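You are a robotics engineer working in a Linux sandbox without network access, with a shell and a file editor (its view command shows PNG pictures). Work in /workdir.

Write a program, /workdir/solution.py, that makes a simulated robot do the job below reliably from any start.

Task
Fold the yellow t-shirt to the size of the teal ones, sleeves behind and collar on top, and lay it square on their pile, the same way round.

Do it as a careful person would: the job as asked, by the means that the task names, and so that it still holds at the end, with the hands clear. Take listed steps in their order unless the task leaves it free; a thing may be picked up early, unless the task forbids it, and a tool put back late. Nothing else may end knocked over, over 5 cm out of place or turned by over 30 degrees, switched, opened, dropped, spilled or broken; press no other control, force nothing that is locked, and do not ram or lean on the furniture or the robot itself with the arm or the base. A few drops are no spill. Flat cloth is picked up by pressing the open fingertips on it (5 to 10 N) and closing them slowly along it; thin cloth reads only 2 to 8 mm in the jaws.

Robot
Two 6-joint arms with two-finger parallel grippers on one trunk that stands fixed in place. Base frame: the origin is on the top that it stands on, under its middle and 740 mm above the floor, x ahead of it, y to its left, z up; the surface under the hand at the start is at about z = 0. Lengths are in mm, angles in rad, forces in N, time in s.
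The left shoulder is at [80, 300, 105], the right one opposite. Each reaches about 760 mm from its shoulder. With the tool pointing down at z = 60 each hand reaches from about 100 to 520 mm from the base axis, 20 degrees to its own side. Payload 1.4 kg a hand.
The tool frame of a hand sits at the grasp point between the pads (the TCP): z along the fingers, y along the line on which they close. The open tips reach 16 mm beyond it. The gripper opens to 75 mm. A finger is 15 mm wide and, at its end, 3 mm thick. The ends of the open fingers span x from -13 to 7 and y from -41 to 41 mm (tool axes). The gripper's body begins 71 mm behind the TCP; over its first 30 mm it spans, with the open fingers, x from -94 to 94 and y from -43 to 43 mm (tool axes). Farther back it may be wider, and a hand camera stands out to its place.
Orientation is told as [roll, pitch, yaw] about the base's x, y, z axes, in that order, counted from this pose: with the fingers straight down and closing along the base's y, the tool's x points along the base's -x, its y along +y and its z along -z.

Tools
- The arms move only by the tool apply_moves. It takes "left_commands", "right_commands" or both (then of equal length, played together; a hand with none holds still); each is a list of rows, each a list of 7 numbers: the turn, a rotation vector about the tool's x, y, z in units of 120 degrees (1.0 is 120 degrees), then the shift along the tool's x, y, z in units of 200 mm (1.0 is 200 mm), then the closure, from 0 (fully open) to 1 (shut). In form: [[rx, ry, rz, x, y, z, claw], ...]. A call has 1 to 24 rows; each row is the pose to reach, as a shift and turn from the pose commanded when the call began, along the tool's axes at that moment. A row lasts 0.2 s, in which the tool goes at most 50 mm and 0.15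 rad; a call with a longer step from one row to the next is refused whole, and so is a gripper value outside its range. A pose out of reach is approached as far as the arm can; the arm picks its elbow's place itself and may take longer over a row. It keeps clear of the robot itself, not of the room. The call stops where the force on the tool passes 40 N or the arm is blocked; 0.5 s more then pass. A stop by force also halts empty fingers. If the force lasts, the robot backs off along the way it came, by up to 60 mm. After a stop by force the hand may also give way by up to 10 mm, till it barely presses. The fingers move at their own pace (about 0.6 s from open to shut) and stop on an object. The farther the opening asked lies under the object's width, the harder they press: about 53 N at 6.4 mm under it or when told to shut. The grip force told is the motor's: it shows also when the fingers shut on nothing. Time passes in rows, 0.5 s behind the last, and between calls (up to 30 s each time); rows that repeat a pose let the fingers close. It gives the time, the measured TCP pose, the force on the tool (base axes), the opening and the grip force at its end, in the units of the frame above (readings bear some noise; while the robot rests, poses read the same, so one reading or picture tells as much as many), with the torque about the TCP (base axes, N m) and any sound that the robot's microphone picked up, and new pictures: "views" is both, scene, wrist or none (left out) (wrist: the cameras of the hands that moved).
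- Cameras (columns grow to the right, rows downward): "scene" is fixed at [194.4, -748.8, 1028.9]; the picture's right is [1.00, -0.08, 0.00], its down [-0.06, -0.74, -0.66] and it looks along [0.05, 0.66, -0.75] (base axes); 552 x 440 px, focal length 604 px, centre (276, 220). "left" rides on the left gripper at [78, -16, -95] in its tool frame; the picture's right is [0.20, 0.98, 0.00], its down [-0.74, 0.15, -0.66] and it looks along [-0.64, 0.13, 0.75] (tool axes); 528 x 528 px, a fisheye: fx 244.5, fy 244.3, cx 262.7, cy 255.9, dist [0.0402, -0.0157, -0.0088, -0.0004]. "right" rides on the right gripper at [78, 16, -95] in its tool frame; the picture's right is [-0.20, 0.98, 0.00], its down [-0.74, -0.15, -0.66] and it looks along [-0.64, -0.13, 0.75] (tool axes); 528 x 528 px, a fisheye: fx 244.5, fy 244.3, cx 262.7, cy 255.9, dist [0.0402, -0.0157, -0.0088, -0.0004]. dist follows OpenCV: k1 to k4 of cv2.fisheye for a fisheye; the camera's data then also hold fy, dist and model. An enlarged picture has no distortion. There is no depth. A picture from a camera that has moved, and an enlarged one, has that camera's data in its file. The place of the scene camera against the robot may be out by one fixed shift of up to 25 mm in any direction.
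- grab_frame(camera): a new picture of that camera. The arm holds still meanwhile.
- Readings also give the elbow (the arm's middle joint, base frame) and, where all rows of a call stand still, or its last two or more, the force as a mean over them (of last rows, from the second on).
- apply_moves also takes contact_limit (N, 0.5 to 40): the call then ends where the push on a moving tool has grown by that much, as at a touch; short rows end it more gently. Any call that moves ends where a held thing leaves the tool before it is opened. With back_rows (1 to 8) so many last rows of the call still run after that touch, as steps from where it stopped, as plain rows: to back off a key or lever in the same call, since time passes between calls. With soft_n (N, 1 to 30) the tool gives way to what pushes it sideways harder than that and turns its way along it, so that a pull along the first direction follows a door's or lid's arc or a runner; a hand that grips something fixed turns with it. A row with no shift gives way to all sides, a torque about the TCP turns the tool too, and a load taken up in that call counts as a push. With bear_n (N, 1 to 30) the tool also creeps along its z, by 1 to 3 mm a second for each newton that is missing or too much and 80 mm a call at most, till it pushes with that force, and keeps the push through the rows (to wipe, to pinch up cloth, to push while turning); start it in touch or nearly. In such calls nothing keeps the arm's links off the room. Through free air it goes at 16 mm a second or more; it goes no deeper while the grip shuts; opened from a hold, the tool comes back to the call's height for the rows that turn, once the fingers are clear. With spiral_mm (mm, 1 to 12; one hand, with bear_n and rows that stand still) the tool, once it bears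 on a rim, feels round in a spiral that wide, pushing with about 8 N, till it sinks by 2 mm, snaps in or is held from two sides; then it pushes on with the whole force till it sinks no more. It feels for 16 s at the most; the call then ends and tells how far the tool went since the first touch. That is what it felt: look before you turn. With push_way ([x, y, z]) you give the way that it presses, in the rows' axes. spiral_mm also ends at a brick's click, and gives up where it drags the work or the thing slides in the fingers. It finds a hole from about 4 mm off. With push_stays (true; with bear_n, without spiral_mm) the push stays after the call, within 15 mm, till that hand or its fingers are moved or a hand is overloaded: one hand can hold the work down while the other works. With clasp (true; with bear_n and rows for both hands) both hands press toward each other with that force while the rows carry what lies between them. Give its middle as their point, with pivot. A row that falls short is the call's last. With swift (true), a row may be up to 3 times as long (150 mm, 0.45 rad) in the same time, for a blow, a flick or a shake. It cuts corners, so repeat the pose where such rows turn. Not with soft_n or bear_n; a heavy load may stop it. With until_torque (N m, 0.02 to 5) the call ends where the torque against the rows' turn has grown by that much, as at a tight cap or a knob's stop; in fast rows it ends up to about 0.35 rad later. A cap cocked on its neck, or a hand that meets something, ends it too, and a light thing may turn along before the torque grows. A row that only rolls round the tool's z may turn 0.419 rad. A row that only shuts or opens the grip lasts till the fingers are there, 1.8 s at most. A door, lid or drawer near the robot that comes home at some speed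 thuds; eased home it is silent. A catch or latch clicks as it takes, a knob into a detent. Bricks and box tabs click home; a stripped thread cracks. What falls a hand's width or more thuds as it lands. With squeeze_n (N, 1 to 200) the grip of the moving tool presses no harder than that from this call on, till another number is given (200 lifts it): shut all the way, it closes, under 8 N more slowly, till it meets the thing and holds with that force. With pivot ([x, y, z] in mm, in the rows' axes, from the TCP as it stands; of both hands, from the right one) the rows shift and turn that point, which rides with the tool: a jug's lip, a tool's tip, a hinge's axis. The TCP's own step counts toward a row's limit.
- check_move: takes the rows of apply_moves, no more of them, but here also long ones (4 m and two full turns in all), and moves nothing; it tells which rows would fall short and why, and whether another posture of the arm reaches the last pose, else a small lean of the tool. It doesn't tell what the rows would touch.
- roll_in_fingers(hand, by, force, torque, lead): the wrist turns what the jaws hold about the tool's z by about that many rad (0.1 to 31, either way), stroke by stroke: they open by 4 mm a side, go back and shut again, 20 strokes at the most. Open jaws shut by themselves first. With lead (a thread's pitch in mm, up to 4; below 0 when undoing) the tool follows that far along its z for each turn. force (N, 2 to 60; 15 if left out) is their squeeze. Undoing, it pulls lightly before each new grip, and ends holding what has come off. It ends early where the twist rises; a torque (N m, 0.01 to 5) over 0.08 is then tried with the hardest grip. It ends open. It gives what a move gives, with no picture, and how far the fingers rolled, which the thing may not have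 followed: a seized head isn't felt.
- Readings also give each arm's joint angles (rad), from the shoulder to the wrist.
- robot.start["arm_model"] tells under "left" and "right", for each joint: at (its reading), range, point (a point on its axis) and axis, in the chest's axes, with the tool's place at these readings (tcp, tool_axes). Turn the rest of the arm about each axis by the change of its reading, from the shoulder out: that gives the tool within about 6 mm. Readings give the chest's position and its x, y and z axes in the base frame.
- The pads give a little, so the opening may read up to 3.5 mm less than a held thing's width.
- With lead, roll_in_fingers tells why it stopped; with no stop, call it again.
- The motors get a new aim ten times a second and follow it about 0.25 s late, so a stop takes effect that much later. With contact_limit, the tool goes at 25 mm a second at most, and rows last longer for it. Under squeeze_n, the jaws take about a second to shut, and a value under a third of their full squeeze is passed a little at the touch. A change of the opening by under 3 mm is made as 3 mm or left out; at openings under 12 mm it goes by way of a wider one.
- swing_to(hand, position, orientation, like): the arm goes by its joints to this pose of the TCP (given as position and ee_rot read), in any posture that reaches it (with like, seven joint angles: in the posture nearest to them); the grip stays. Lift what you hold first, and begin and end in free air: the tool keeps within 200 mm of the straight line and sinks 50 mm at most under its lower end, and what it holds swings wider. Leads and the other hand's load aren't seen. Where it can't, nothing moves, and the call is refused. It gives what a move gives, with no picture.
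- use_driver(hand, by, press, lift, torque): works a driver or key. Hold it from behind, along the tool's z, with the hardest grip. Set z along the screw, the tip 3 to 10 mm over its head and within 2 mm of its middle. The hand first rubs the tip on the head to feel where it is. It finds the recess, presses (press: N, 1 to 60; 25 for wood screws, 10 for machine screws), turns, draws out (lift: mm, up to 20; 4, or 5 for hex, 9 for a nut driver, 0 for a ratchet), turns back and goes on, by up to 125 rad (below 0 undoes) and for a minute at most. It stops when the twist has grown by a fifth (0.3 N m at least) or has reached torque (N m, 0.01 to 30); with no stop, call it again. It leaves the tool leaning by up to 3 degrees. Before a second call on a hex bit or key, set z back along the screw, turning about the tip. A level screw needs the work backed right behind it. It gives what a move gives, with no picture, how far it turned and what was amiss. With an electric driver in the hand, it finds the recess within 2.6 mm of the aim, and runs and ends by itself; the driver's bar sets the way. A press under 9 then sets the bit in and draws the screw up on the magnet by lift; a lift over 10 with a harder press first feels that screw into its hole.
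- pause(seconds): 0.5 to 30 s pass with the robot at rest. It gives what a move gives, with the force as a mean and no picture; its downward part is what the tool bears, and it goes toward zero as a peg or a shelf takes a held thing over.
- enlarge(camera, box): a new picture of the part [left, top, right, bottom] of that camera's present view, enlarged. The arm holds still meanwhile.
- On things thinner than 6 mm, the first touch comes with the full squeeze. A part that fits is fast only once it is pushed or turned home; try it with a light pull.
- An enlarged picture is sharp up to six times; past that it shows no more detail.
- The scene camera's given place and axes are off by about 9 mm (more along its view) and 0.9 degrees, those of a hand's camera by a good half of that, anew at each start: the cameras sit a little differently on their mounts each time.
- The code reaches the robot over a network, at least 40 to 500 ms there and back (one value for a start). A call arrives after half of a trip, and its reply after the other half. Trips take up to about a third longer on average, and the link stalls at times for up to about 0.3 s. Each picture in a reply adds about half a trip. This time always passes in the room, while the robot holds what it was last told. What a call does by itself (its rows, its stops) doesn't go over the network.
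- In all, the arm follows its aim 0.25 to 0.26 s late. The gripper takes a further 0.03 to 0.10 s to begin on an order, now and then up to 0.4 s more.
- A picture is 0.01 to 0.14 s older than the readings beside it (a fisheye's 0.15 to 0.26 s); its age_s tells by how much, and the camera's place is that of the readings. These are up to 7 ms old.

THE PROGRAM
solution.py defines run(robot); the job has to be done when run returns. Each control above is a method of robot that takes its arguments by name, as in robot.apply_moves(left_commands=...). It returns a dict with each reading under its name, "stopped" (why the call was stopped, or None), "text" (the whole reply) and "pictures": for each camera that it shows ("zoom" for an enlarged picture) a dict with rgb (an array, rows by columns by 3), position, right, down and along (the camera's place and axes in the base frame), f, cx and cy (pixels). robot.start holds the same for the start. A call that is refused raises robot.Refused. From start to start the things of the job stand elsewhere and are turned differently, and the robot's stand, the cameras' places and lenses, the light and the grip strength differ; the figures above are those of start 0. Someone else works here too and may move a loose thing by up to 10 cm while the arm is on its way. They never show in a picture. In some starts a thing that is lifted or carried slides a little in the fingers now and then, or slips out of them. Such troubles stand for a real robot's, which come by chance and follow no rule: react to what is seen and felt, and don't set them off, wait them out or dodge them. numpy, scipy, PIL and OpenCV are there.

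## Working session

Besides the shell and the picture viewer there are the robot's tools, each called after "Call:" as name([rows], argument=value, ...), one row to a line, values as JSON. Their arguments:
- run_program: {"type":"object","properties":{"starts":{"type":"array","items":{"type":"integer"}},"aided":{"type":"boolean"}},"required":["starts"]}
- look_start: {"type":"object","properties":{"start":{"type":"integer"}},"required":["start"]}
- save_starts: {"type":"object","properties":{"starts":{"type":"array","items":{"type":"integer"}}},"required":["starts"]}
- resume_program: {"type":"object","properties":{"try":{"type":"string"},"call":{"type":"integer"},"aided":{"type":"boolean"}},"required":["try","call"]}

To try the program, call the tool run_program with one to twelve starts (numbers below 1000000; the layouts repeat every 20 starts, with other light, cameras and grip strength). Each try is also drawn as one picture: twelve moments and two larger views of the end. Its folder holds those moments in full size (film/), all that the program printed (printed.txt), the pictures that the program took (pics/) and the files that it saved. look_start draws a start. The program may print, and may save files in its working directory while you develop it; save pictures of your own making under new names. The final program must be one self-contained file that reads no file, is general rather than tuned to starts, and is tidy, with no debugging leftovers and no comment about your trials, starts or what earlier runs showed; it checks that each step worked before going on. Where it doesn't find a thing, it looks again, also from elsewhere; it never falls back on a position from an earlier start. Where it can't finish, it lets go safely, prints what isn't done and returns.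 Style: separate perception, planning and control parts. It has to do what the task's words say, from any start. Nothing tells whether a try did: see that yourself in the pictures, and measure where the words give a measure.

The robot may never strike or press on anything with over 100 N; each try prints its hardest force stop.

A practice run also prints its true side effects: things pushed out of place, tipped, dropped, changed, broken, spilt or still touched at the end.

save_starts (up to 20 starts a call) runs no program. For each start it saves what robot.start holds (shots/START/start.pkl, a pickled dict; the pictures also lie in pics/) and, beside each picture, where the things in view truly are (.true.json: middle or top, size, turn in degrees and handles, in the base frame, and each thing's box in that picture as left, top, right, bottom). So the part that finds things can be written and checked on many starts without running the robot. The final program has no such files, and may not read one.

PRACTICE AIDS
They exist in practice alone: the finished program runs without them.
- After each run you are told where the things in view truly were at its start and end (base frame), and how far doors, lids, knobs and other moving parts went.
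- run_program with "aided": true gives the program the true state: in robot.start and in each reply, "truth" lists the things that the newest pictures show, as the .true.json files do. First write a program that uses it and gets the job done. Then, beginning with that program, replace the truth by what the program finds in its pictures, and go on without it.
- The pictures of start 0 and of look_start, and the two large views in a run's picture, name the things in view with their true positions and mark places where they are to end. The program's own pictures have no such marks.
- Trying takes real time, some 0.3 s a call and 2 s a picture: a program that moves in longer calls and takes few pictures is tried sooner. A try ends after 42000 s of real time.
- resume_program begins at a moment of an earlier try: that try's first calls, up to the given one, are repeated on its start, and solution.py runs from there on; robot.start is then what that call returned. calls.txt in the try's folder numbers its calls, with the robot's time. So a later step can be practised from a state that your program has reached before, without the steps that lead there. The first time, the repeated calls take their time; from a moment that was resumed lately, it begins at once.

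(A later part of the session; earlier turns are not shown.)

```bash
cd /workdir; cat src/g_control.py dev/e5.py dev/logbot.py
```

```text
# --------------------------------------------------------------------------------------
# Control
# --------------------------------------------------------------------------------------

class Arms:
    """Plays joint paths on the two arms. Paths are queued as rows and sent together."""

    ROW_STEP, ROW_TURN, ROWS_PER_CALL = 47.0, 0.14, 24

    def __init__(self, robot):
        self.robot, self.reply = robot, robot.start
        chest = np.array(robot.start["chest position"])
        self.kinematics = {hand: Kinematics(robot.start["arm_model"][hand], chest) for hand in HANDS}
        self.sent = {hand: self.readings(hand) for hand in HANDS}
        self.rows = {hand: [np.r_[self.sent[hand], FULL_OPENING]] for hand in HANDS}  # readings to reach, opening
        self.swift = False
        self.in_step = False  # whether self.sent is exactly what the robot was last told

    def readings(self, hand):
        return np.array(self.reply[hand + "_joint angles"])[JOINTS]

    def tip(self, hand):
        """Where the fingertips are."""
        arm = self.kinematics[hand]
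        return arm.tip(arm.true_angles(self.readings(hand)))

    def width(self, hand):
        return self.reply[hand + "_gripper_width"]

    def aims(self):
        """The joint angles at the end of what is queued."""
        return {hand: arm.true_angles(self.rows[hand][-1][:6]) for hand, arm in self.kinematics.items()}

    def queue(self, paths, pace=1.0, opening=None, least=1):
        """Adds rows along dense joint paths of equal length; pace 1 is the fastest plain move."""
        paths = {hand: np.array([self.rows[hand][-1][:6], *map(self.kinematics[hand].readings_for, path)])
                 for hand, path in paths.items()}
        effort = 1e-6
        for hand, path in paths.items():
            places, axes = map(np.array, zip(*map(self.kinematics[hand].nominal.forward, path)))
            turns = Rotation.from_matrix(axes[:-1].transpose(0, 2, 1) @ axes[1:]).magnitude()
            steps = np.linalg.norm(np.diff(places, axis=0), axis=1)
            effort = np.maximum(effort, np.maximum(steps / (self.ROW_STEP * pace),
                                                   turns / (self.ROW_TURN * max(pace, 1))))
        effort = np.r_[0, np.cumsum(effort)]
        share = np.linspace(0, 1, max(math.ceil(effort[-1]), least) + 1)[1:]
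        for hand in HANDS:
            last = self.rows[hand][-1]
            rows = np.tile(last, (len(share), 1))
            if hand in paths:
                rows[:, :6] = np.array([np.interp(share * effort[-1], effort, joint) for joint in paths[hand].T]).T
                if opening is not None:
                    rows[:, 6] += share * (opening - last[6])
            self.rows[hand] += list(rows)
        self.swift |= pace > 1

    def wait(self, rows):
        for hand in HANDS:
            self.rows[hand] += self.rows[hand][-1:] * rows

    def travel(self, goals, pace=2.4, opening=None, least=1):
        """Goes to postures along straight lines in joint space."""
        aims = self.aims()
        self.queue({hand: np.linspace(aims[hand], q, 17)[1:] for hand, q in goals.items()}, pace, opening, least)

    def shift(self, shifts, pace=0.5, opening=None, least=1):
        """Shifts the fingertips a short way; the tools lean outward where reach demands it."""
        paths = {}
        for hand, q in self.aims().items():
            if hand in shifts:
                arm = self.kinematics[hand]
                yaw, lean = yaw_and_lean(arm.forward(q)[1])
                points = arm.tip(q) + np.linspace(0, 1, 9)[:, None] * shifts[hand]
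                azimuth = arm.azimuth(points)
                roll = wrap(yaw - azimuth[0])
                yaws = azimuth + np.clip(roll + azimuth[0] - azimuth, min(roll, -ROLL_LIMIT), max(roll, ROLL_LIMIT))
                paths[hand] = sweep(arm, points, yaws, np.tile(lean, (9, 1)))[0][1:]
        self.queue(paths, pace, opening, least)

    def send(self, **options):
        """Plays what is queued and returns why that was cut short, or None."""
        queued, self.rows = self.rows, {hand: rows[-1:] for hand, rows in self.rows.items()}
        swift, self.swift = self.swift, False
        count = len(queued[LEFT]) - 1
        parts = np.array_split(np.arange(1, count + 1), math.ceil(count / self.ROWS_PER_CALL))
        for part in parts:
            commands = {hand + "_commands": [self._command(hand, queued[hand][k]) for k in part] for hand in HANDS}
            self.reply = self.robot.apply_moves(swift=swift, **commands, **(options if part is parts[-1] else {}))
            self.sent = {hand: queued[hand][part[-1]][:6] for hand in HANDS}
            short = "a hand fell short of its aim" if "out of reach" in self.reply["text"] else None
            if self.reply["stopped"] or short:
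                self.in_step = False
                for hand in HANDS:
                    self.sent[hand] = self.readings(hand)
                    self.rows[hand] = [np.r_[self.sent[hand], self.width(hand) if self.width(hand) > 15 else 0.0]]
                return self.reply["stopped"] or short
        return None

    def _command(self, hand, row):
        (place, axes), (goal, goal_axes) = map(self.kinematics[hand].nominal.forward, (self.sent[hand], row[:6]))
        turn = Rotation.from_matrix(axes.T @ goal_axes).as_rotvec() / math.radians(120)
        closure = float(np.clip(1 - row[6] / FULL_OPENING, 0, 1))
        return [*turn.tolist(), *(axes.T @ (goal - place) / 200).tolist(), closure]

    def fall_in_step(self):
        """Repeats the present aim as an absolute command, so that later relative ones start from a known pose."""
        for hand in HANDS:
            place, axes = self.kinematics[hand].nominal.forward(self.sent[hand])
            self.reply = self.robot.swing_to(hand=hand, position=place.tolist(), orientation=to_rpy(axes).tolist())
        self.in_step = True



VARIANTS = {  # side: drag, slack, tilt;  final: depth, opening, force, tilt, stroke
    0: ((50, 0, 0), (27, 44, 8, 0, 35)), 2: ((50, 0, 0.45), (27, 44, 8, 0.6, 35)), 5: ((20, 0, 0.45), (12, 44, 8, 0.6, 35)),
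    6: ((80, 0, 0), (12, 44, 8, 0, 35)), 7: ((50, 12, 0.45), (35, 60, 10, 0.6, 45)), 8: ((50, -12, 0.45), (8, 36, 8, 0.6, 25)),
    9: ((80, 0, 0.45), (20, 60, 10, 0.6, 45)), 10: ((50, 0, 0.3), (20, 30, 10, 0.6, 25)), 11: ((20, 12, 0), (15, 50, 12, 0.4, 35)),
    1: ((50, 0, 0.45), (27, 44, 12, 0.4, 35)), 3: ((35, 0, 0.2), (0, 44, 8, 0.6, 25)), 4: ((65, 6, 0.2), (20, 44, 8, 0.3, 35))}


def experiment(bot, n):
    (drag, slack, tilt), (depth, last_opening, last_force, last_tilt, last_stroke) = VARIANTS[n]
    S = Skills(bot); A = S.arms; K = S.kinematics
    def state(label):
        aims = A.aims()
        bot.note("   #", label, *[f"{h[0]} tip {A.tip(h).round(1)} err {(A.tip(h) - K[h].tip(aims[h])).round(1)} w {A.width(h)}" for h in HANDS])
    def send(label, **k):
        why = A.send(**k); state(label)
        if why: bot.note("   # STOPPED", why); A.fall_in_step()
    def step(label, stations, shots, swerves=EITHER_WAY, opening=36.0, force=8.0):
        course = Course(K, stations, pile, swerves)
        bot.note("   # step", label, f"cost {course.cost:.1f} gap {course.gap:.0f}", *[f"{h[0]} {stations[0].end(h).round()} {yaw_and_lean(K[h].forward(course.paths[h][0])[1])}" for h in HANDS])
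        S.hover(course, opening); state("hover")
        S.pinch(course, force); state("pinched")
        first = 1
        for last in (*shots, len(stations) - 2):
            S.follow(course, first, last); send(f"{label} station {last}", views="both"); first = last + 1
        S.release(course)
    def observe(**k):
        views = list(S.look(views="both").values())
        top = TopView(views, **k); bot.note("   # overview", bot.n, "area", round(top.shirt().area), "print", len(top.printed()))
        return top
    def hem_of(outline, near):
        hems = hems_of(outline); bot.note("   # hems", hems)
        return min(hems or hems_of(outline, 260, 360), key=lambda hem: np.linalg.norm(hem.foot - near))
    bot.note("   # agree", S.calibrate(), S.calibration.table_edge)
    pickle.dump((S.calibration.errors, S.calibration.table_edge), open("calibration.pkl", "wb"))
    edge = S.calibration.table_edge[0]
    pile = pile_of(TopView([S.look(PILE_VIEW)[RIGHT]], z=48.0).pile(), 51.0); bot.note("   # pile", pile)
    corners = observe(strict=True).shirt().corners()
    a, b = max(itertools.combinations(corners, 2), key=lambda p: np.linalg.norm(p[0][0] - p[1][0]))
    a, b = sorted((a, b), key=lambda c: -c[0][1])
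    step("spread", spread_stations({LEFT: a[0] + 16 * a[1], RIGHT: b[0] + 16 * b[1]}, 465, edge), ())
    top = observe(); hem = hem_of(top.shirt(), (450, 170)); swapped = False
    if n in (1, 3, 4):
        step("turn", turn_stations(hem_grip(hem, False)), (3,), TOWARD_CORNERS)
        hem = hem_of(observe().shirt(), (333, 20)); swapped = True
    step("flatten", flatten_stations(hem_grip(hem, swapped), edge, tilt=0.25 if n % 2 else 0.0), (4,), TOWARD_CORNERS)
    outline = observe().shirt(); shirt = oblong_of(outline, direction(-0.33)); bot.note("   #", shirt)
    width = 181.0
    top_at = 100 + outline.exit(shirt.at(100, -width / 2), shirt.axis) - 13
    top_at = min(top_at, (edge - 15 - shirt.at(0, -width / 2)[0]) / shirt.axis[0])
    grip = Bar.between({LEFT: shirt.at(INSET, -width / 2), RIGHT: shirt.at(top_at, -width / 2)}, TOUCH)
    step("side", side_fold_stations(grip, 312, width, 18, drag, slack, tilt), (5, 6))
    strip = oblong_of(observe(z=3.0).shirt(), -direction(1.24)); bot.note("   #", strip)
    step("half", half_fold_stations(strip, 218), (3,))
    outline = observe(z=6.0).shirt(); packet = oblong_of(outline, direction(-2.36)); bot.note("   #", packet)
    pile = pile_of(TopView([S.look(PILE_VIEW)[RIGHT]], z=48.0).pile(), 51.0); bot.note("   # pile", pile)
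    side = packet.width / 2 - 15
    along = 60 + np.mean([outline.exit(packet.at(60, s * side), packet.axis) for s in (1, -1)]) - depth
    bite = last_opening / 2
    step("stack", stack_stations(packet, pile, along, side, bite, last_stroke, last_tilt), (2, 4), opening=last_opening, force=last_force)
    S.look(PILE_VIEW, "both")
    bot.pause(seconds=1.0)

import os, re, time, pickle, traceback
np.set_printoptions(precision=2, suppress=True, linewidth=200)


class Logged:
    """Development wrapper: logs every call and keeps the replies."""
    def __init__(self, robot):
        self.robot, self.start, self.Refused = robot, robot.start, robot.Refused
        self.file = open("log.txt", "w"); self.n = 0; self.t0 = time.time(); self.truth = None
        self.keep(robot.start)
    def note(self, *a):
        print(*a, file=self.file, flush=True)
    def keep(self, r):
        if r.get("truth"):
            t = r["truth"]; t = t["things"] if isinstance(t, dict) else t
            self.truth = {**(self.truth or {})}
            for th in t:
                key = th["name"] if "teal" not in th["name"] else "teal%d" % (th["centre"][2] > 30)
                self.truth[key] = th
                if key.startswith("yellow"): self.note("      shirt", {k: v for k, v in th.items() if k not in ("name", "box", "corners")})
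        if r.get("pictures"):
            pickle.dump(dict(r), open("r%03d.pkl" % self.n, "wb"))
    def __getattr__(self, name):
        def call(**k):
            t = time.time(); r = getattr(self.robot, name)(**k); self.n += 1
            rows = len(k.get("left_commands") or k.get("right_commands") or [])
            s = f"{self.n} {name} rows {rows} t={r.get('time')} real {time.time()-t:.0f}/{time.time()-self.t0:.0f} "
            if "left_position" in r:
                for h in HANDS: s += f"| {h[0]} {r[h+'_position']} F{r[h+'_contact_force']} w{r[h+'_gripper_width']} g{r[h+'_grip_force']} "
            extra = [l for l in r["text"].split("\n") if not l.startswith(("left_", "right_", "chest", "time", "left joints", "right joints", "truth"))]
            self.note(s, "STOP " + r["stopped"] if r.get("stopped") else "", " | ".join(extra)[:300])
            self.keep(r)
            return r
        return call


def start_number():
    return int(re.search(r"start(\d+)", os.getcwd()).group(1))


def run(robot):
    bot = Logged(robot)
    try:
        experiment(bot, start_number())
    except Exception:
        bot.note(traceback.format_exc()); print(traceback.format_exc()[-400:])
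    print("sim", bot.n, "calls, real", round(time.time() - bot.t0))
```

```bash
cd /workdir; cat src/c_percept.py; cat dev/fake.py dev/f5.py dev/t_feas.py; cat /tmp/t1.py
```

```text
# --------------------------------------------------------------------------------------
# Perception: the shirt and the pile
# --------------------------------------------------------------------------------------

class TopView:
    """Hand-camera pictures laid on a level plane, one cell for each CELL mm; rows run along x, columns along y."""

    CELL = 1.5
    CORNER = np.array([10.0, -480.0])
    SHAPE = (380, 800)

    def __init__(self, views, z=0.0, strict=False):
        """With strict, a cell counts as yellow only if it does in every view: tall folds then cast no false outline."""
        cells = self.place(np.stack(np.indices(self.SHAPE), -1))
        points = np.dstack([cells, np.full(self.SHAPE, z)])
        colours, weights = [], []
        for view in views:
            pixels = view.project(points).astype(np.float32)
            seen = cv2.remap(view.hidden, pixels, None, cv2.INTER_NEAREST, borderValue=1) == 0
            colour = cv2.remap(view.rgb, pixels, None, cv2.INTER_LINEAR).astype(np.float32)
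            grey = colour[seen & (np.ptp(colour, axis=2) < 0.3 * colour.max(2)) & (colour.min(2) > 90)]
            colours.append(colour / (np.median(grey, 0) if len(grey) > 500 else 200.0))
            rays = points - view.position
            weights.append(seen * (1e5 * np.abs(rays[..., 2]) / np.linalg.norm(rays, axis=2) ** 3) ** 2)
        colours, weights = np.array(colours), np.array(weights)
        self.seen = weights.sum(0) > 0
        self.colour = (colours * weights[..., None]).sum(0) / (weights.sum(0)[..., None] + 1e-12)
        self.yellow = self._yellow(self.colour)
        if strict:
            self.yellow = np.where(weights > 0, self._yellow(colours), self.yellow).min(0)

    @staticmethod
    def _yellow(colour):
        r, g, b = np.moveaxis(colour, -1, 0)
        return (np.minimum((r + g) / 2, r) - b) / (np.maximum(r, g) + 0.1)

    def place(self, cells):
        return self.CORNER + self.CELL * np.asarray(cells)

    def at(self, image, points):
        return sample(image, ((np.asarray(points) - self.CORNER) / self.CELL)[..., ::-1])

    def shirt(self):
        return self._shape(self.yellow, 0.3)

    def pile(self):
        r, g, b = np.moveaxis(self.colour, -1, 0)
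        return self._shape((np.minimum(g, 1.3 * b) - r - 2 * np.maximum(b - 1.15 * g, 0)) / (g + 0.1), 0.3)

    def printed(self):
        """Places of the cells that show the red print on the shirt's front."""
        r, g, b = np.moveaxis(self.colour, -1, 0)
        return self.place(np.argwhere((g < 0.6 * r) & (b < 0.6 * r) & (r > 0.35)))

    def _shape(self, score, level):
        """The largest patch where the score passes the level, or None."""
        mask = (cv2.GaussianBlur(score.astype(np.float32), (0, 0), 0.7) > level).astype(np.uint8)
        mask = cv2.morphologyEx(mask, cv2.MORPH_CLOSE, np.ones((3, 3)))
        contours = cv2.findContours(mask, cv2.RETR_EXTERNAL, cv2.CHAIN_APPROX_NONE)[0]
        largest = max(contours, key=cv2.contourArea, default=None)
        if largest is None or cv2.contourArea(largest) * self.CELL ** 2 < 5000:
            return None
        return Outline(self.place(largest[:, 0, ::-1]))


class Outline:
    """A closed outline, counter-clockwise, with a point every STEP mm."""

    STEP = 2.0

    def __init__(self, points):
        points = gaussian_filter1d(np.asarray(points, float), 1.2, axis=0, mode="wrap")
        signed = np.sum(across(points) * np.roll(points, -1, 0)) / 2
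        points = np.vstack([points, points[:1]])[::1 if signed > 0 else -1]
        gone = np.r_[0, np.cumsum(np.linalg.norm(np.diff(points, axis=0), axis=1))]
        self.points = np.array([np.interp(np.arange(0, gone[-1], self.STEP), gone, c) for c in points.T]).T
        self.normals = -across(unit(np.roll(self.points, -3, 0) - np.roll(self.points, 3, 0)))
        self.area = abs(signed)

    def depth(self, point):
        """How far inside the outline a point lies; negative outside."""
        return cv2.pointPolygonTest(self.points.astype(np.float32), tuple(map(float, point)), True)

    def corners(self, reach=22.0, widest=2.2):
        """Convex corners: their tip, the way into the cloth and their angle."""
        k = round(reach / self.STEP)
        ahead, behind = (unit(np.roll(self.points, s, 0) - self.points) for s in (-k, k))
        angle = np.arctan2((across(ahead) * behind).sum(1), (ahead * behind).sum(1)) % (2 * math.pi)
        tips = np.nonzero((angle == minimum_filter1d(angle, k + 1, mode="wrap")) & (angle < widest))[0]
        return [(self.points[i], unit(ahead[i] + behind[i]), angle[i]) for i in tips]

    def exit(self, origin, way):
        """How far a ray from inside runs till it last leaves the outline."""
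        offset = self.points - origin
        side, along = offset @ across(way), offset @ way
        crossings = along[(side * np.roll(side, 1) <= 0) & (along > 0)]
        if not len(crossings):
            raise Trouble("the shirt does not lie where it was laid")
        return crossings.max()

    def side(self, outward, near=None, within=25.0):
        """The straight side that faces about that way: a point on it, its outward normal and its length."""
        points = self.points[self.normals @ outward > 0.8]
        if near is not None:
            points = points[np.abs((points - near) @ outward) < within]
        if len(points) < 8:
            raise Trouble("the shirt shows no straight edge where one should be")
        normals = np.array([direction(heading(outward) + a) for a in np.linspace(-0.35, 0.35, 71)])
        offsets = points @ normals.T
        support = (np.abs(offsets[:, None] - offsets[::3]) < 3).sum(0)
        i, j = np.unravel_index(support.argmax(), support.shape)
        points = points[np.abs(offsets[:, j] - offsets[3 * i, j]) < 4]
        normal = np.linalg.svd(points - points.mean(0))[2][1]
        return points.mean(0), normal * np.sign(normal @ outward), len(points) * self.STEP


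@dataclass
class Oblong:
    """A flat piece of cloth: the middle of its lower end, the way to its collar, its length and its width."""
    foot: np.ndarray
    axis: np.ndarray
    length: float
    width: float
    top: float = 0.0

    def at(self, along, leftward=0.0):
        return self.foot + along * self.axis + leftward * across(self.axis)


def oblong_of(outline, axis, foot=None):
    """Fits the two long sides and the lower end of an outline whose collar lies about that way."""
    (a, normal_a, length_a), (b, normal_b, length_b) = (outline.side(s * across(axis)) for s in (1, -1))
    axis = -across(unit(normal_a * length_a - normal_b * length_b))
    end = outline.side(-axis, foot)[0]
    foot = (a + b) / 2 + (end - (a + b) / 2) @ axis * axis
    return Oblong(foot, axis, np.percentile((outline.points - foot) @ axis, 99.5), (a - b) @ across(axis))


def hems_of(outline, shortest=290.0, longest=345.0):
    """Straight edges of about the hem's length between two square corners, as oblongs of no length."""
    found = []
    for (a, into_a, _), (b, into_b, _) in itertools.permutations(outline.corners(reach=40.0, widest=2.1), 2):
        width, along = np.linalg.norm(b - a), unit(b - a)
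        inward = across(along)
        if not shortest < width < longest or min(into_a @ (inward + along), into_b @ (inward - along)) < 1.25:
            continue
        if max(abs(outline.depth(p)) for p in np.linspace(a, b, 12)) < 16:
            found.append(Oblong((a + b) / 2, inward, 0.0, width))
    return found


def pile_of(outline, top):
    """The top one of the folded shirts; its collar is at the end with the notch."""
    box = cv2.boxPoints(cv2.minAreaRect(outline.points.astype(np.float32))).astype(float)
    lengthwise = max(box[1] - box[0], box[2] - box[1], key=np.linalg.norm)
    notches = {s: outline.depth(box.mean(0) + s * lengthwise / 2) for s in (1, -1)}
    return replace(oblong_of(outline, unit(lengthwise) * min(notches, key=notches.get)), top=top)


# dry run: checks row limits, reach and the paths' clearance without the simulator
import sys,pickle,os,math,json,numpy as np
sys.path.insert(0,'/workdir'); import solution as S
from scipy.spatial.transform import Rotation as Rot
class Fake:
    class Refused(Exception): pass
    def __init__(s,n):
        s.start=pickle.load(open(f'/workdir/shots/{n}/start.pkl','rb'))
        s.r=dict(s.start); s.t=0; s.n=n
        s.P={h:(np.array(s.r[h+'_position']),S.from_rpy(s.r[h+'_ee_rot'])) for h in S.HANDS}
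        s.K={h:S.Kinematics(s.start['arm_model'][h],np.array([0,0,105.])) for h in s.P}; s.claw={h:0 for h in s.P}
        s.T={h:S.Kinematics(s.start['arm_model'][h],np.array([0,0,105.])) for h in s.P}
        for k in s.T.values(): k.amend(S.Calibration.USUAL[:11])
    def rep(s):
        for h,(p,R) in s.P.items():
            s.r[h+'_position']=p.round(1).tolist(); s.r[h+'_ee_rot']=S.to_rpy(R).round(3).tolist()
            s.r[h+'_joint angles']=np.insert(s.K[h].inverse(p,R),2,0).tolist(); s.r[h+'_gripper_width']=max(3,75*(1-s.claw[h]))
        s.r['time']=round(s.t,1); s.r['text']=s.text; s.r['stopped']=None; s.r['truth']=None; s.r['pictures']={}; s.text=''
        return dict(s.r)
    text=''
    def swing_to(s,hand,position,orientation,**k):
        s.P[hand]=(np.array(position),S.from_rpy(orientation)); s.t+=1; return s.rep()
    def apply_moves(s,left_commands=None,right_commands=None,swift=False,**k):
        C={'left':left_commands,'right':right_commands}; n=len(left_commands or right_commands); P0=dict(s.P); assert n<=24
        dm=1e9; zm=1e9; st=0; zb=1e9; pole=1e9; pile=1e9; json.dumps(C)
        for i in range(n):
            B={}
            for h,c in C.items():
                r=np.array(c[i]); p=P0[h][0]+P0[h][1]@r[3:6]*200; R=P0[h][1]@Rot.from_rotvec(r[:3]*2*math.pi/3).as_matrix()
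                f=3 if swift else 1
                assert np.linalg.norm(p-s.P[h][0])<=50*f and Rot.from_matrix(R.T@s.P[h][1]).magnitude()<=.15*f,(h,i,np.linalg.norm(p-s.P[h][0]),Rot.from_matrix(R.T@s.P[h][1]).magnitude())
                s.P[h]=(p,R); s.claw[h]=r[6]
                q=s.K[h].inverse(p,R); lim=s.K[h].limits; st=max(st,(lim[:,0]-q).max(),(q-lim[:,1]).max())
                q=s.T[h].true_angles(q); zm=min(zm,s.T[h].tip(q)[2]); B[h]=b=S.hull(s.T[h],q); pole=min(pole,S.gap_to_trunk(s.T[h],b))
                on=(b[:,1]<-60)&(b[:,1]>-310)&(b[:,0]>170)&(b[:,0]<470); pile=min([pile,*(b[on,2]-S.BALL_RADII[on]-51)])
            dm=min(dm,S.gap_between(*B.values()))
        s.text=f'@@ gap {dm:.0f} pole {pole:.0f} tipz {zm:.0f} pile {min(pile,999):.0f} limit {st:.2f}'
        s.t+=0.2*n+0.8; return s.rep()
    def __getattr__(s,n): return lambda **k: s.rep()
if __name__=='__main__':
    n=int(sys.argv[1]); os.makedirs(f'/tmp/fake_start{n}',exist_ok=True); os.chdir(f'/tmp/fake_start{n}')
    exec(open('/workdir/dev/'+sys.argv[2]).read())
    F=Fake(n); S.run(F)
    import re
    for l in open('log.txt'):
        print(re.sub(r'real \S+ |F\[.*?\] w\S+ g\S+|apply_moves','',l.rstrip())[:200])
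S.Calibration.add_fingertips=lambda *a:None
def solve(s,*a): s.table_edge=np.array([510.,0]); return 1
S.Calibration.solve=solve
S.Skills.raw_view=lambda *a:None
S.Skills.views=lambda s:{h:None for h in S.HANDS}
A=np.array
def poly(foot,ax,pts):
    o=S.Oblong(A(foot,float),S.direction(ax),0,0); P=A([o.at(a,b) for a,b in pts]); P=np.vstack([np.linspace(a,b,int(np.linalg.norm(b-a)/1.5),endpoint=False) for a,b in zip(P,np.roll(P,-1,0))]); return S.Outline(P)
half=[(0,161),(275,161),(250,200),(300,225),(382,137),(425,54),(413,20)]
shirt=half+[(a,-b) for a,b in half[::-1]]
rect=lambda l,w:[(0,w/2),(l-15,w/2),(l,54),(l-12,20),(l-12,-20),(l,-54),(l-15,-w/2),(0,-w/2)]
seq=[poly((170,152),.54,[(0,0),(60,50),(160,50),(232,0),(160,-60),(60,-60)]),poly((450,170),math.pi-.2,shirt)]
if n in (1,3,4): seq.append(poly((333,15),math.pi/2,shirt))
seq+=[poly((138,250),-.33,shirt),poly((405,386),1.24-math.pi,rect(425,181)),poly((428,218),-2.36,rect(218,181))]
class TV:
    def __init__(s,v,z=0,strict=False):
        if z<40: s.o=seq.pop(0)
    shirt=lambda s:s.o
    printed=lambda s:[]
    pile=lambda s:poly((420,-180),math.pi+.1,rect(214,173))
S.TopView=TV
from rv import *
import time
R,K,C=load('006_start5')
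PILE=Oblong(np.array([440.,-173]),np.array([-1.,0]),214,173,51)
def test(name,st,sw=EITHER_WAY,pile=PILE):
    t=time.time()
    try: c=Course(K,st,pile,sw)
    except OutOfReach:
        c=Course.__new__(Course)
        try: c.__init__(K,st,pile,sw)
        except OutOfReach: pass
        print(name,'FAIL',round(c.cost,1),getattr(c,'gap',None),{h:round(min([o[0] for o in c._options(h,sw)],default=-1),1) for h in HANDS}); return
    s=f'{name} cost {c.cost:.2f} gap {c.gap:.0f} t {time.time()-t:.1f}'
    for h in HANDS:
        p=c.paths[h]; yl=[yaw_and_lean(K[h].forward(q)[1]) for q in p]; e=max(np.linalg.norm(K[h].tip(p[m])-at_height(b.end(h),b.z)) for m,b in zip(c.marks,st))
        s+=f' | {h[0]} swerve {wrap(2*(yl[0][0]-st[0].heading))/2:.2f}>{wrap(2*(yl[-1][0]-st[-1].heading))/2:.2f} lean {yl[0][1]} max {max(np.linalg.norm(l) for _,l in yl):.1f} end {yl[-1][1]} trunk {gap_to_trunk(K[h],np.array([hull(K[h],q) for q in p])):.0f} pile {gap_to_pile(pile,np.array([hull(K[h],q) for q in p])):.0f} err {e:.0f}'
    g=[gap_between(hull(K[LEFT],a),hull(K[RIGHT],b)) for a,b in zip(*c.paths.values())]; s+=f' mingap at {np.argmin(g)}/{list(c.marks)}'.replace('np.int64','') if min(g)<30 else ''
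    print(s); return c
A=np.array
if __name__=='__main__':
  test('A1',spread_stations({LEFT:A([362.,267]),RIGHT:A([182.,159])},465,510))
  for ax in (math.pi,math.pi-.3):
    hem=Oblong(A([440.,170]),direction(ax),0,322); test('X',flatten_stations(hem_grip(hem,False),510),TOWARD_CORNERS); test('turn',turn_stations(hem_grip(hem,False)),TOWARD_CORNERS)
  hem=Oblong(A([334.,168]),direction(0.05-math.pi/2),0,322); test('X2',flatten_stations(hem_grip(hem,False),510),TOWARD_CORNERS)
  sh=Oblong(A([138.,250]),direction(1.24-math.pi/2),425,322)
  g=Bar.between({LEFT:sh.at(12,-90),RIGHT:sh.at(393,-90)},2); print(g.end(LEFT),g.end(RIGHT)); test('side',side_fold_stations(g,312,181,18))
  strip=Oblong(A([340.,195])+202*direction(1.24),-direction(1.24),425,181); print([strip.at(a,b).round() for a in (0,425) for b in (-90,90)]); test('half',half_fold_stations(strip,218))
import sys; sys.path.insert(0,'/workdir/dev')
from t_feas import *
for f,a in (((472,173),3.07),((431,186),2.94),((448,119),2.82)):
  hem=Oblong(A(f,float),direction(a),0,302)
  test('turn',turn_stations(hem_grip(hem,False)),TOWARD_CORNERS)
sh=Oblong(A([148.,238]),direction(-.35),425,322)
test('half',half_fold_stations(sh,207,5,510)); test('half along',half_fold_stations(sh,207,5,510),(1.57,1.27,1.87))
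hf=Oblong(A([215.,230]),direction(-.33),218,322)
for c,a in (((289,-180),79),((301,-189),77),((289,-194),108),((346,-173),95),((334,-180),103),((310,-184),89)):
  ax=direction(math.radians(a+90)); pile=Oblong(A(c)-107*ax,ax,214,173,51)
  for sw in (EITHER_WAY,(1.57,1.27,1.87)): test(f'stack {c} {a}',stack_stations(hf,pile,181,(14,186),312,10,25,15),sw,pile=pile)
```

```bash
cd /workdir; cat src/a_geom.py; cat dev/rv.py dev/t_st.py dev/t_w.py dev/t_sc.py
```

```text
"""Folds a crumpled t-shirt with two arms and lays it on a pile of folded ones.

Lengths are in mm, angles in rad, in the robot's base frame; the table top is z = 0.
"""
import copy
import itertools
import math
from dataclasses import dataclass, replace

import cv2
import numpy as np
from scipy.ndimage import gaussian_filter1d, map_coordinates, minimum_filter1d
from scipy.optimize import least_squares
from scipy.spatial.transform import Rotation

LEFT, RIGHT = HANDS = ("left", "right")
DOWN = np.diag([-1.0, 1.0, -1.0])
UP = np.array([0.0, 0.0, 1.0])
FINGER_TIP = np.array([0.0, 0.0, 16.0])
CAMERA_SPOT = np.array([78.0, 0.0, -95.0])
JOINTS = [0, 1, 3, 4, 5, 6]
FULL_OPENING = 75.0


class Trouble(Exception):
    """A step did not work out; the text says which."""


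class OutOfReach(Trouble):
    """The arms cannot do what was planned."""


# --------------------------------------------------------------------------------------
# Geometry
# --------------------------------------------------------------------------------------

def wrap(angle):
    return (angle + math.pi) % (2 * math.pi) - math.pi


def unit(v):
    v = np.asarray(v, float)
    return v / (np.linalg.norm(v, axis=-1, keepdims=True) + 1e-12)


def heading(v):
    return np.arctan2(v[1], v[0])


def direction(angle):
    return np.array([np.cos(angle), np.sin(angle)])


def across(v):
    """The plane vector turned a quarter turn counter-clockwise."""
    v = np.asarray(v, float)
    return np.stack([-v[..., 1], v[..., 0]], -1)


def at_height(p, z):
    return np.array([p[0], p[1], z], float)


def about(axis, angle):
    """Rotation about the coordinate axis 0, 1 or 2."""
    c, s = math.cos(angle), math.sin(angle)
    i, j = (axis + 1) % 3, (axis + 2) % 3
    R = np.eye(3)
    R[i, i], R[i, j], R[j, i], R[j, j] = c, -s, s, c
    return R


def turned(rotvec):
    return Rotation.from_rotvec(rotvec).as_matrix()


def from_rpy(rpy):
    return Rotation.from_euler("xyz", rpy).as_matrix() @ DOWN


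def to_rpy(R):
    return Rotation.from_matrix(R @ DOWN).as_euler("xyz")


def attitude(yaw, lean):
    """Tool axes: turned by yaw about the vertical, then leaned so the fingers point along the plane vector lean."""
    yaw, lean = np.asarray(yaw, float), np.asarray(lean, float)
    shape = np.broadcast_shapes(yaw.shape, lean.shape[:-1])
    yaw, lean = np.broadcast_to(yaw, shape).ravel(), np.broadcast_to(lean, shape + (2,)).reshape(-1, 2)
    zero = np.zeros_like(yaw)
    R = turned(np.c_[lean[:, 1], -lean[:, 0], zero]) @ turned(np.c_[zero, zero, yaw]) @ DOWN
    return R.reshape(shape + (3, 3))


def yaw_and_lean(R):
    lean = unit(R[:2, 2]) * math.acos(np.clip(-R[2, 2], -1, 1))
    upright = turned([-lean[1], lean[0], 0.0]) @ R @ DOWN
    return heading(upright[:2, 0]), lean


class Kinematics:
    """Closed-form model of one arm, with its measures taken from the robot's own arm model.

    As built it is the model behind the readings; amended with calibrated errors it tells where the arm truly is."""

    JOINT_STIFFNESS = np.array([80.0, 80.0, 80.0, 10.0, 10.0, 10.0])  # N m / rad
    FLEX = np.radians([0.0, -0.18, 0.27, 0.68, 0.18, 0.72])  # unread bending for each N m of the arm's weight
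    SLACK = np.radians([0.0, 0.5, -0.58, 0.64, 0.12, 0.0])  # unread play, taken up by that weight
    SHOULDER_SETBACK = 8.8

    def __init__(self, model, chest):
        points = np.array(model["point"])[JOINTS] + chest
        at = np.array(model["at"])[JOINTS]
        tool = np.array(model["tool_axes"]).T
        self.limits = np.array(model["range"])[JOINTS]
        self.side = -math.copysign(1.0, model["axis"][0][2])
        self.foot, self.tilt = at_height(points[0], 0.0), np.eye(3)
        self.shoulder_r = np.linalg.norm(points[1, :2] - points[0, :2])
        self.shoulder_z = points[1, 2]
        self.upper = np.linalg.norm(points[2] - points[1])
        fore = points[3] - points[2]
        self.fore = np.linalg.norm(fore)
        self.fore_bend = math.atan2(np.linalg.norm(fore[:2]), fore[2]) - at[1] - at[2]
        self.neck = (points[4] - points[3]) @ tool[:, 2]
        self.hand = tool.T @ (np.array(model["tcp"]) + chest - points[3] - self.neck * tool[:, 2])
        self.hand[1] = 0.0
        self.offset = np.zeros(6)  # true joint angles less their readings
        self.nominal = copy.copy(self)

    def amend(self, errors):
        """errors: six joint offsets, the foot's shift, and its tilt about x and y."""
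        self.offset = errors[:6]
        self.foot = self.nominal.foot + errors[6:9]
        self.tilt = about(0, errors[9]) @ about(1, errors[10])
        self.shoulder_r = self.nominal.shoulder_r - self.SHOULDER_SETBACK

    @property
    def base(self):
        return self.foot[:2]

    def chain(self, q):
        """Shoulder, elbow, forearm's end, wrist centre, TCP and the tool's axes."""
        turn = self.tilt @ about(2, -self.side * q[0])
        out, up = turn[:, 0], turn[:, 2]
        shoulder = self.foot + self.shoulder_z * up + self.shoulder_r * out
        elbow = shoulder + self.upper * (math.sin(q[1]) * out + math.cos(q[1]) * up)
        slope = q[1] + q[2] + self.fore_bend
        knuckle = elbow + self.fore * (math.sin(slope) * out + math.cos(slope) * up)
        frame = turn @ about(1, q[1] + q[2] + q[3] - math.pi)
        wrist = knuckle - self.neck * frame[:, 2]
        R = frame @ about(0, self.side * (q[4] - math.pi / 2)) @ about(2, self.side * q[5]) @ DOWN
        return shoulder, elbow, knuckle, wrist, wrist + R @ self.hand, R

    def forward(self, q):
        return self.chain(q)[4:]

    def tip(self, q):
        p, R = self.forward(q)
        return p + R @ FINGER_TIP

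    def sag(self, q):
        """How far the arm's own weight turns each joint without its reading showing it."""
        def energy(angles):
            _, elbow, knuckle, wrist, _, R = self.nominal.chain(angles)
            return 9.81e-3 * (0.95 * elbow + 0.45 * knuckle + 1.2 * wrist + R @ (7.0, 0.0, 56.0))[2]

        level = energy(q)
        torque = np.array([level - energy(q + 1e-4 * e) for e in np.eye(6)]) / 1e-4
        return self.FLEX * torque + self.SLACK * np.tanh(torque / 0.1)

    def true_angles(self, readings):
        return readings + self.offset + self.sag(readings)

    def readings_for(self, q):
        return q - self.offset - self.sag(q - self.offset)

    def inverse(self, p, R):
        """Joint angles for any array of TCP poses; the elbow stays straight where the pose is too far."""
        w = (np.asarray(p) - R @ self.hand - self.foot) @ self.tilt
        azimuth = np.arctan2(w[..., 1], w[..., 0])
        c, s = np.cos(azimuth)[..., None], np.sin(azimuth)[..., None]
        M = self.tilt.T @ R @ DOWN
        out, side = c * M[..., 0, :] + s * M[..., 1, :], c * M[..., 1, :] - s * M[..., 0, :]
        tilt = np.arcsin(np.clip(-side[..., 2], -1, 1))
        pitch = np.arctan2(out[..., 2], M[..., 2, 2])
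        pitch = np.where(pitch > 1.5, pitch - 2 * math.pi, pitch)
        roll = np.arctan2(side[..., 0], side[..., 1])
        r = np.hypot(w[..., 0], w[..., 1]) + self.neck * np.sin(pitch) - self.shoulder_r
        z = w[..., 2] + self.neck * np.cos(pitch) - self.shoulder_z
        cosine = (r * r + z * z - self.upper ** 2 - self.fore ** 2) / (2 * self.upper * self.fore)
        bend = np.arccos(np.clip(cosine, -1, 1))
        lift = np.arctan2(r, z) - np.arctan2(self.fore * np.sin(bend), self.upper + self.fore * np.cos(bend))
        elbow = bend - self.fore_bend
        return np.stack([-self.side * azimuth, lift, elbow, pitch + math.pi - lift - elbow,
                         self.side * tilt + math.pi / 2, self.side * roll], -1)

    def reach(self, tip, R):
        """Joint angles that put the fingertips there, and how far that is from being easy to reach (0: it is)."""
        p = np.asarray(tip) - R @ FINGER_TIP
        q = self.inverse(p, R)
        low, high = self.limits[:, 0] + 0.06, self.limits[:, 1] - 0.06
        low[1], low[2], high[2] = -0.85, 0.55, 2.7
        read = q - self.offset
        strain = (np.maximum(low - read, 0) + np.maximum(read - high, 0)).sum(-1)
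        stretch = np.linalg.norm(p - R @ self.hand - self.foot - self.shoulder_z * UP, axis=-1)
        strain += np.maximum(stretch - self.upper - self.fore - self.neck, 0) / 100
        camera = p + R @ CAMERA_SPOT
        strain += np.maximum(38 - camera[..., 2], 0) / 100
        return q, strain

    def give(self, q, force):
        """The joints' deflection under a force at the fingertips."""
        tip = self.tip(q)
        jacobian = np.array([self.tip(q + 1e-4 * e) - tip for e in np.eye(6)]) / 1e-4 / 1000
        return jacobian @ force / self.JOINT_STIFFNESS

    def azimuth(self, p):
        return heading((np.asarray(p)[..., :2] - self.base).T)


"""helpers to load a run's views"""
import pickle,glob,sys,os
exec(''.join(open('/workdir/src/'+f).read() for f in('a_geom.py','b_calib.py','c_percept.py','e_motion.py','f_plan.py')))
from PIL import Image, ImageDraw
np.set_printoptions(precision=2,suppress=True,linewidth=220)
def load(run):
    d='/workdir/runs/'+run
    R={int(f[-7:-4]):pickle.load(open(f,'rb')) for f in sorted(glob.glob(d+'/r???.pkl'))}
    st=R[0]; K={h:Kinematics(st['arm_model'][h],np.array(st['chest position'])) for h in HANDS}
    C=Calibration(K)
    for f in ('/cal2.pkl','/calibration.pkl'):
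        if os.path.exists(d+f):
            e,edge=pickle.load(open(d+f,'rb'))
            if len(e[LEFT])==17: C._adopt(e); C.table_edge=edge; break
    return R,K,C
def ortho(v,x0=20,x1=560,y0=-130,y1=500,res=1.5,z=0):
    X,Y=np.meshgrid(np.arange(x1,x0,-res),np.arange(y1,y0,-res),indexing='ij')
    uv=v.project(np.dstack([X,Y,0*X+z])).astype(np.float32)
    return cv2.remap(v.rgb,uv[...,0],uv[...,1],cv2.INTER_CUBIC)
def overviews(R):
    return [k for k,r in R.items() if 'left_joint angles' in r and 'left' in r['pictures'] and 'right' in r['pictures'] and r['right_position'][2]>440 and r['left_position'][2]>490 and abs(r['left_joint angles'][0]+.25)<.1 and r['right_joint angles'][0]>.7]
def sheet(ims,cols,out='/tmp/v.png',labels=None):
    h=max(i.shape[0] for i in ims); w=max(i.shape[1] for i in ims)
    M=np.zeros((h*((len(ims)+cols-1)//cols),w*cols,3),np.uint8)
    for k,i in enumerate(ims):
        i=np.ascontiguousarray(i)
        if labels: cv2.putText(i,str(labels[k]),(4,14),cv2.FONT_HERSHEY_SIMPLEX,0.45,(255,0,255),1)
        M[k//cols*h:k//cols*h+i.shape[0],k%cols*w:k%cols*w+i.shape[1]]=i
    Image.fromarray(M).save(out)
def show(T,box=(20,560,-130,500),zoom=1,lines=(),dots=()):
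    im=np.clip(T.colour*190,0,255).astype(np.uint8); im=np.ascontiguousarray(cv2.resize(im,None,fx=zoom,fy=zoom,interpolation=cv2.INTER_CUBIC))
    px=lambda p:(((np.asarray(p)[...,:2]-T.CORNER)/T.CELL+.5)*zoom-.5)[...,::-1]
    for l in lines: cv2.polylines(im,[(px(l)*16).round().astype(np.int32)],True,(255,0,0),1,cv2.LINE_AA,4)
    for d in dots: cv2.circle(im,tuple(px(d).round().astype(int).tolist()),3,(0,0,255),-1)
    a,b=px([box[0],box[2]]).astype(int),px([box[1],box[3]]).astype(int)
    return im[max(a[1],0):b[1],max(a[0],0):b[0]][::-1,::-1]
# sheet of overviews: python3 t_st.py run stage starts...
from rv import *
import re
def stages(run):
    out={};cur='heap'
    for l in open(f'/workdir/runs/{run}/log.txt'):
        m=re.match(r'\s+# step (\w+)',l)
        if m: cur=m.group(1)
        m=re.match(r'\s+# overview (\d+)',l)
        if m: out[cur]=int(m.group(1))
    return out
if __name__=='__main__':
    run,stage=sys.argv[1:3]; ims=[];L=[]
    for n in sys.argv[3:]:
        r=f'{run}_start{n}'; R,K,C=load(r); st=stages(r)
        for s in stage.split(','):
            if s in st:
                k=st[s]; ims.append(ortho(C.view(R[k],RIGHT),x0=80,x1=560,y0=-90,y1=500,res=1.5)); L.append(f'{n} {s} {k}')
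    sheet(ims,4,labels=L)
# wrist pictures: python3 t_w.py run:k[l|r] ...
from rv import *
ims=[];L=[]
for spec in sys.argv[1:]:
    run,ks=spec.split(':'); R,K,C=load(run)
    for k in ks.split(','):
        for c in (k[-1] if k[-1] in 'lrs' else 'lr'):
            n=int(k.rstrip('lrs')); im=R[n]['pictures'][{'l':'left','r':'right','s':'scene'}[c]]['rgb']
            ims.append(cv2.resize(im[:450,30:500] if c!='s' else im[:,46:506],(390,374),interpolation=cv2.INTER_AREA)); L.append(f'{run[9:]} {n}{c}')
sheet(ims,4,labels=L)
# scene pictures of a run: python3 t_sc.py run first last
from rv import *
ims=[];L=[]
for spec in sys.argv[1:]:
    run,ks=spec.split(':'); R,K,C=load(run); 
    ks=[k for k in R if int(ks.split('-')[0])<=k<=int(ks.split('-')[-1]) and 'scene' in R[k]['pictures']]
    for k in ks:
        im=R[k]['pictures']['scene']['rgb']; ims.append(cv2.resize(im[0:330,170:520],None,fx=1.12,fy=1.12,interpolation=cv2.INTER_CUBIC)); L.append(f'{run[-2:]} {k}')
sheet(ims,4,labels=L)
```

```bash
cd /workdir; for n in 0 5 7; do grep -A0 -E "# step|pinched|shirt \{" runs/008_start$n/log.txt | cut -c1-260 | awk '/shirt \{/{s=$0; next} {if(s!=""){print s; s=""}; print}' ; echo; done | head -70
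```

```text
      shirt {'centre': [279.0, 207.0, 32.0], 'top_z': 111.0, 'own_corners': [[275.0, 286.0, 1.0], [283.0, 214.0, 1.0], [181.0, 158.0, 1.0], [356.0, 262.0, 1.0]], 'lies_open': 0.2, 'neck': [257.0, 123.0, 5.0]}
--
      shirt {'centre': [279.0, 207.0, 32.0], 'top_z': 111.0, 'own_corners': [[275.0, 286.0, 1.0], [283.0, 214.0, 1.0], [181.0, 158.0, 1.0], [356.0, 262.0, 1.0]], 'lies_open': 0.2, 'neck': [257.0, 123.0, 5.0]}
--
      shirt {'centre': [279.0, 207.0, 32.0], 'top_z': 111.0, 'own_corners': [[275.0, 286.0, 1.0], [283.0, 214.0, 1.0], [181.0, 158.0, 1.0], [356.0, 262.0, 1.0]], 'lies_open': 0.2, 'neck': [257.0, 123.0, 5.0]}
--
      shirt {'centre': [279.0, 207.0, 32.0], 'top_z': 111.0, 'own_corners': [[275.0, 286.0, 1.0], [283.0, 214.0, 1.0], [181.0, 158.0, 1.0], [356.0, 262.0, 1.0]], 'lies_open': 0.2, 'neck': [257.0, 123.0, 5.0]}
--
      shirt {'centre': [279.0, 207.0, 32.0], 'top_z': 111.0, 'own_corners': [[275.0, 286.0, 1.0], [283.0, 214.0, 1.0], [181.0, 158.0, 1.0], [356.0, 262.0, 1.0]], 'lies_open': 0.2, 'neck': [257.0, 123.0, 5.0]}
--
      shirt {'centre': [279.0, 207.0, 32.0], 'top_z': 111.0, 'own_corners': [[275.0, 286.0, 1.0], [283.0, 214.0, 1.0], [181.0, 158.0, 1.0], [356.0, 262.0, 1.0]], 'lies_open': 0.2, 'neck': [257.0, 123.0, 5.0]}
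--
      shirt {'centre': [279.0, 207.0, 32.0], 'top_z': 111.0, 'own_corners': [[275.0, 286.0, 1.0], [283.0, 214.0, 1.0], [181.0, 158.0, 1.0], [356.0, 262.0, 1.0]], 'lies_open': 0.2, 'neck': [257.0, 123.0, 5.0]}
--
      shirt {'centre': [279.0, 207.0, 32.0], 'top_z': 111.0, 'own_corners': [[275.0, 286.0, 1.0], [283.0, 214.0, 1.0], [181.0, 158.0, 1.0], [356.0, 262.0, 1.0]], 'lies_open': 0.2, 'neck': [257.0, 123.0, 5.0]}
--
      shirt {'centre': [279.0, 207.0, 32.0], 'top_z': 111.0, 'own_corners': [[275.0, 286.0, 1.0], [283.0, 214.0, 1.0], [181.0, 158.0, 1.0], [356.0, 262.0, 1.0]], 'lies_open': 0.2, 'neck': [257.0, 123.0, 5.0]}
--
      shirt {'centre': [279.0, 207.0, 32.0], 'top_z': 111.0, 'own_corners': [[275.0, 286.0, 1.0], [283.0, 214.0, 1.0], [181.0, 158.0, 1.0], [356.0, 262.0, 1.0]], 'lies_open': 0.2, 'neck': [257.0, 123.0, 5.0]}
--
      shirt {'centre': [279.0, 207.0, 32.0], 'top_z': 111.0, 'own_corners': [[275.0, 286.0, 1.0], [283.0, 214.0, 1.0], [181.0, 158.0, 1.0], [356.0, 262.0, 1.0]], 'lies_open': 0.2, 'neck': [257.0, 123.0, 5.0]}
--
      shirt {'centre': [279.0, 207.0, 32.0], 'top_z': 111.0, 'own_corners': [[275.0, 286.0, 1.0], [283.0, 214.0, 1.0], [181.0, 158.0, 1.0], [356.0, 262.0, 1.0]], 'lies_open': 0.2, 'neck': [257.0, 123.0, 5.0]}
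--
      shirt {'centre': [279.0, 207.0, 32.0], 'top_z': 111.0, 'own_corners': [[275.0, 286.0, 1.0], [283.0, 214.0, 1.0], [181.0, 158.0, 1.0], [356.0, 262.0, 1.0]], 'lies_open': 0.2, 'neck': [257.0, 123.0, 5.0]}
--
      shirt {'centre': [279.0, 207.0, 32.0], 'top_z': 111.0, 'own_corners': [[275.0, 286.0, 1.0], [283.0, 214.0, 1.0], [181.0, 158.0, 1.0], [356.0, 262.0, 1.0]], 'lies_open': 0.2, 'neck': [257.0, 123.0, 5.0]}
--
      shirt {'centre': [279.0, 207.0, 32.0], 'top_z': 111.0, 'own_corners': [[275.0, 286.0, 1.0], [283.0, 214.0, 1.0], [181.0, 158.0, 1.0], [356.0, 262.0, 1.0]], 'lies_open': 0.2, 'neck': [257.0, 123.0, 5.0]}
--
   # step spread cost 0.7 gap 34 l [363. 269.] (np.float64(-2.300449851897741), array([0.03, 0.04])) r [182. 160.] (np.float64(0.5411428016920521), array([0.26, 0.15]))
--
      shirt {'centre': [279.0, 207.0, 32.0], 'top_z': 110.0, 'own_corners': [[275.0, 286.0, 1.0], [283.0, 214.0, 1.0], [181.0, 158.0, 1.0], [356.0, 262.0, 1.0]], 'lies_open': 0.2, 'neck': [257.0, 123.0, 5.0]}
--
      shirt {'centre': [278.0, 207.0, 26.0], 'top_z': 89.0, 'own_corners': [[274.0, 286.0, 2.0], [278.0, 212.0, 1.0], [183.0, 155.0, 8.0], [350.0, 263.0, 9.0]], 'lies_open': 0.19, 'neck': [255.0, 121.0, 5.0]}
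   # pinched l tip [356.9 271.7   0.9] err [-5.8  2.9 -1.1] w 4.4 r tip [183.7 156.5   7.7] err [ 1.3 -3.8  5.6] w 3.2
--
      shirt {'centre': [531.0, 160.0, 229.0], 'top_z': 339.0, 'own_corners': [[541.0, 293.0, 22.0], [519.0, -7.0, 47.0], [508.0, -61.0, 328.0], [548.0, 385.0, 324.0]], 'lies_open': 0.15, 'neck': [539.0, 158.0, 229.0]}
--
      shirt {'centre': [273.0, 182.0, 7.0], 'top_z': 32.0, 'own_corners': [[495.0, 303.0, 5.0], [435.0, -11.0, 7.0], [149.0, -23.0, 14.0], [211.0, 408.0, 16.0]], 'lies_open': 0.69, 'neck': [279.0, 178.0, 7.0]}
--
      shirt {'centre': [273.0, 182.0, 6.0], 'top_z': 31.0, 'own_corners': [[495.0, 303.0, 5.0], [435.0, -11.0, 7.0], [157.0, -26.0, 9.0], [206.0, 408.0, 12.0]], 'lies_open': 0.7, 'neck': [280.0, 178.0, 6.0]}
--
   # step flatten cost 1.7 gap 38 l [479. 293.] (np.float64(1.1384121033068992), array([0., 0.])) r [426.   5.] (np.float64(0.7884121033068991), array([0.11, 0.11]))
--
      shirt {'centre': [273.0, 182.0, 6.0], 'top_z': 31.0, 'own_corners': [[495.0, 303.0, 5.0], [435.0, -11.0, 7.0], [157.0, -26.0, 9.0], [206.0, 408.0, 12.0]], 'lies_open': 0.7, 'neck': [280.0, 178.0, 6.0]}
--
      shirt {'centre': [279.0, 177.0, 6.0], 'top_z': 30.0, 'own_corners': [[482.0, 308.0, 9.0], [422.0, 5.0, 1.0], [157.0, -27.0, 8.0], [215.0, 404.0, 11.0]], 'lies_open': 0.68, 'neck': [286.0, 173.0, 6.0]}
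   # pinched l tip [475.5 292.8   1.6] err [-3.5  0.1 -0.5] w 2.8 r tip [422.1   8.    5.8] err [-3.5  3.2  3.7] w 2.8
--
      shirt {'centre': [558.0, 138.0, 231.0], 'top_z': 456.0, 'own_corners': [[549.0, 305.0, 444.0], [539.0, -3.0, 429.0], [600.0, -22.0, 114.0], [601.0, 313.0, 123.0]], 'lies_open': 0.15, 'neck': [574.0, 129.0, 35.0]}
--
      shirt {'centre': [340.0, 174.0, 3.0], 'top_z': 30.0, 'own_corners': [[225.0, 388.0, 16.0], [121.0, 94.0, 5.0], [392.0, 4.0, 21.0], [514.0, 353.0, -2.0]], 'lies_open': 0.88, 'neck': [520.0, 102.0, -8.0]}
--
      shirt {'centre': [340.0, 174.0, 3.0], 'top_z': 30.0, 'own_corners': [[213.0, 391.0, 20.0], [125.0, 84.0, 11.0], [392.0, 4.0, 21.0], [514.0, 353.0, -2.0]], 'lies_open': 0.9, 'neck': [520.0, 102.0, -8.0]}
--
   # step side cost 0.4 gap 93 l [129. 151.] (np.float64(-0.04937399744573642), array([ 0., -0.])) r [474.  26.] (np.float64(2.7922186561440574), array([ 0.23, -0.09]))
--
      shirt {'centre': [340.0, 174.0, 3.0], 'top_z': 30.0, 'own_corners': [[213.0, 391.0, 20.0], [125.0, 84.0, 11.0], [392.0, 4.0, 21.0], [514.0, 353.0, -2.0]], 'lies_open': 0.9, 'neck': [520.0, 102.0, -8.0]}
--
      shirt {'centre': [340.0, 171.0, 4.0], 'top_z': 31.0, 'own_corners': [[224.0, 372.0, 18.0], [131.0, 100.0, 14.0], [397.0, 18.0, 23.0], [513.0, 349.0, 2.0]], 'lies_open': 0.83, 'neck': [519.0, 93.0, -6.0]}
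   # pinched l tip [128.9 149.4   4.1] err [-0.2 -2.5  2.1] w 2.8 r tip [474.5  28.7   7.4] err [0.7 2.8 5.3] w 3.2
--
      shirt {'centre': [352.0, 132.0, 176.0], 'top_z': 306.0, 'own_corners': [[310.0, 347.0, 85.0], [243.0, 265.0, 247.0], [370.0, 34.0, 150.0], [453.0, 66.0, 6.0]], 'lies_open': 0.21, 'neck': [435.0, -39.0, 210.0]}
--
      shirt {'centre': [230.0, 215.0, 211.0], 'top_z': 338.0, 'own_corners': [[348.0, 397.0, 89.0], [247.0, 393.0, 284.0], [171.0, 143.0, 199.0], [213.0, 105.0, 13.0]], 'lies_open': 0.19, 'neck': [151.0, 52.0, 257.0]}
--
      shirt {'centre': [389.0, 165.0, 73.0], 'top_z': 175.0, 'own_corners': [[446.0, 360.0, 2.0], [447.0, 332.0, 130.0], [359.0, 82.0, 34.0], [238.0, 116.0, 9.0]], 'lies_open': 0.37, 'neck': [359.0, -26.0, 90.0]}
--
      shirt {'centre': [323.0, 186.0, 10.0], 'top_z': 40.0, 'own_corners': [[428.0, 367.0, 2.0], [300.0, 382.0, 20.0], [345.0, 90.0, 12.0], [229.0, 120.0, 8.0]], 'lies_open': 0.42, 'neck': [275.0, 1.0, 2.0]}
```

```bash
cd /workdir/dev; python3 t_st.py 008 flatten,side 0 2 5 6 7 9
```

```text
(no output)
```

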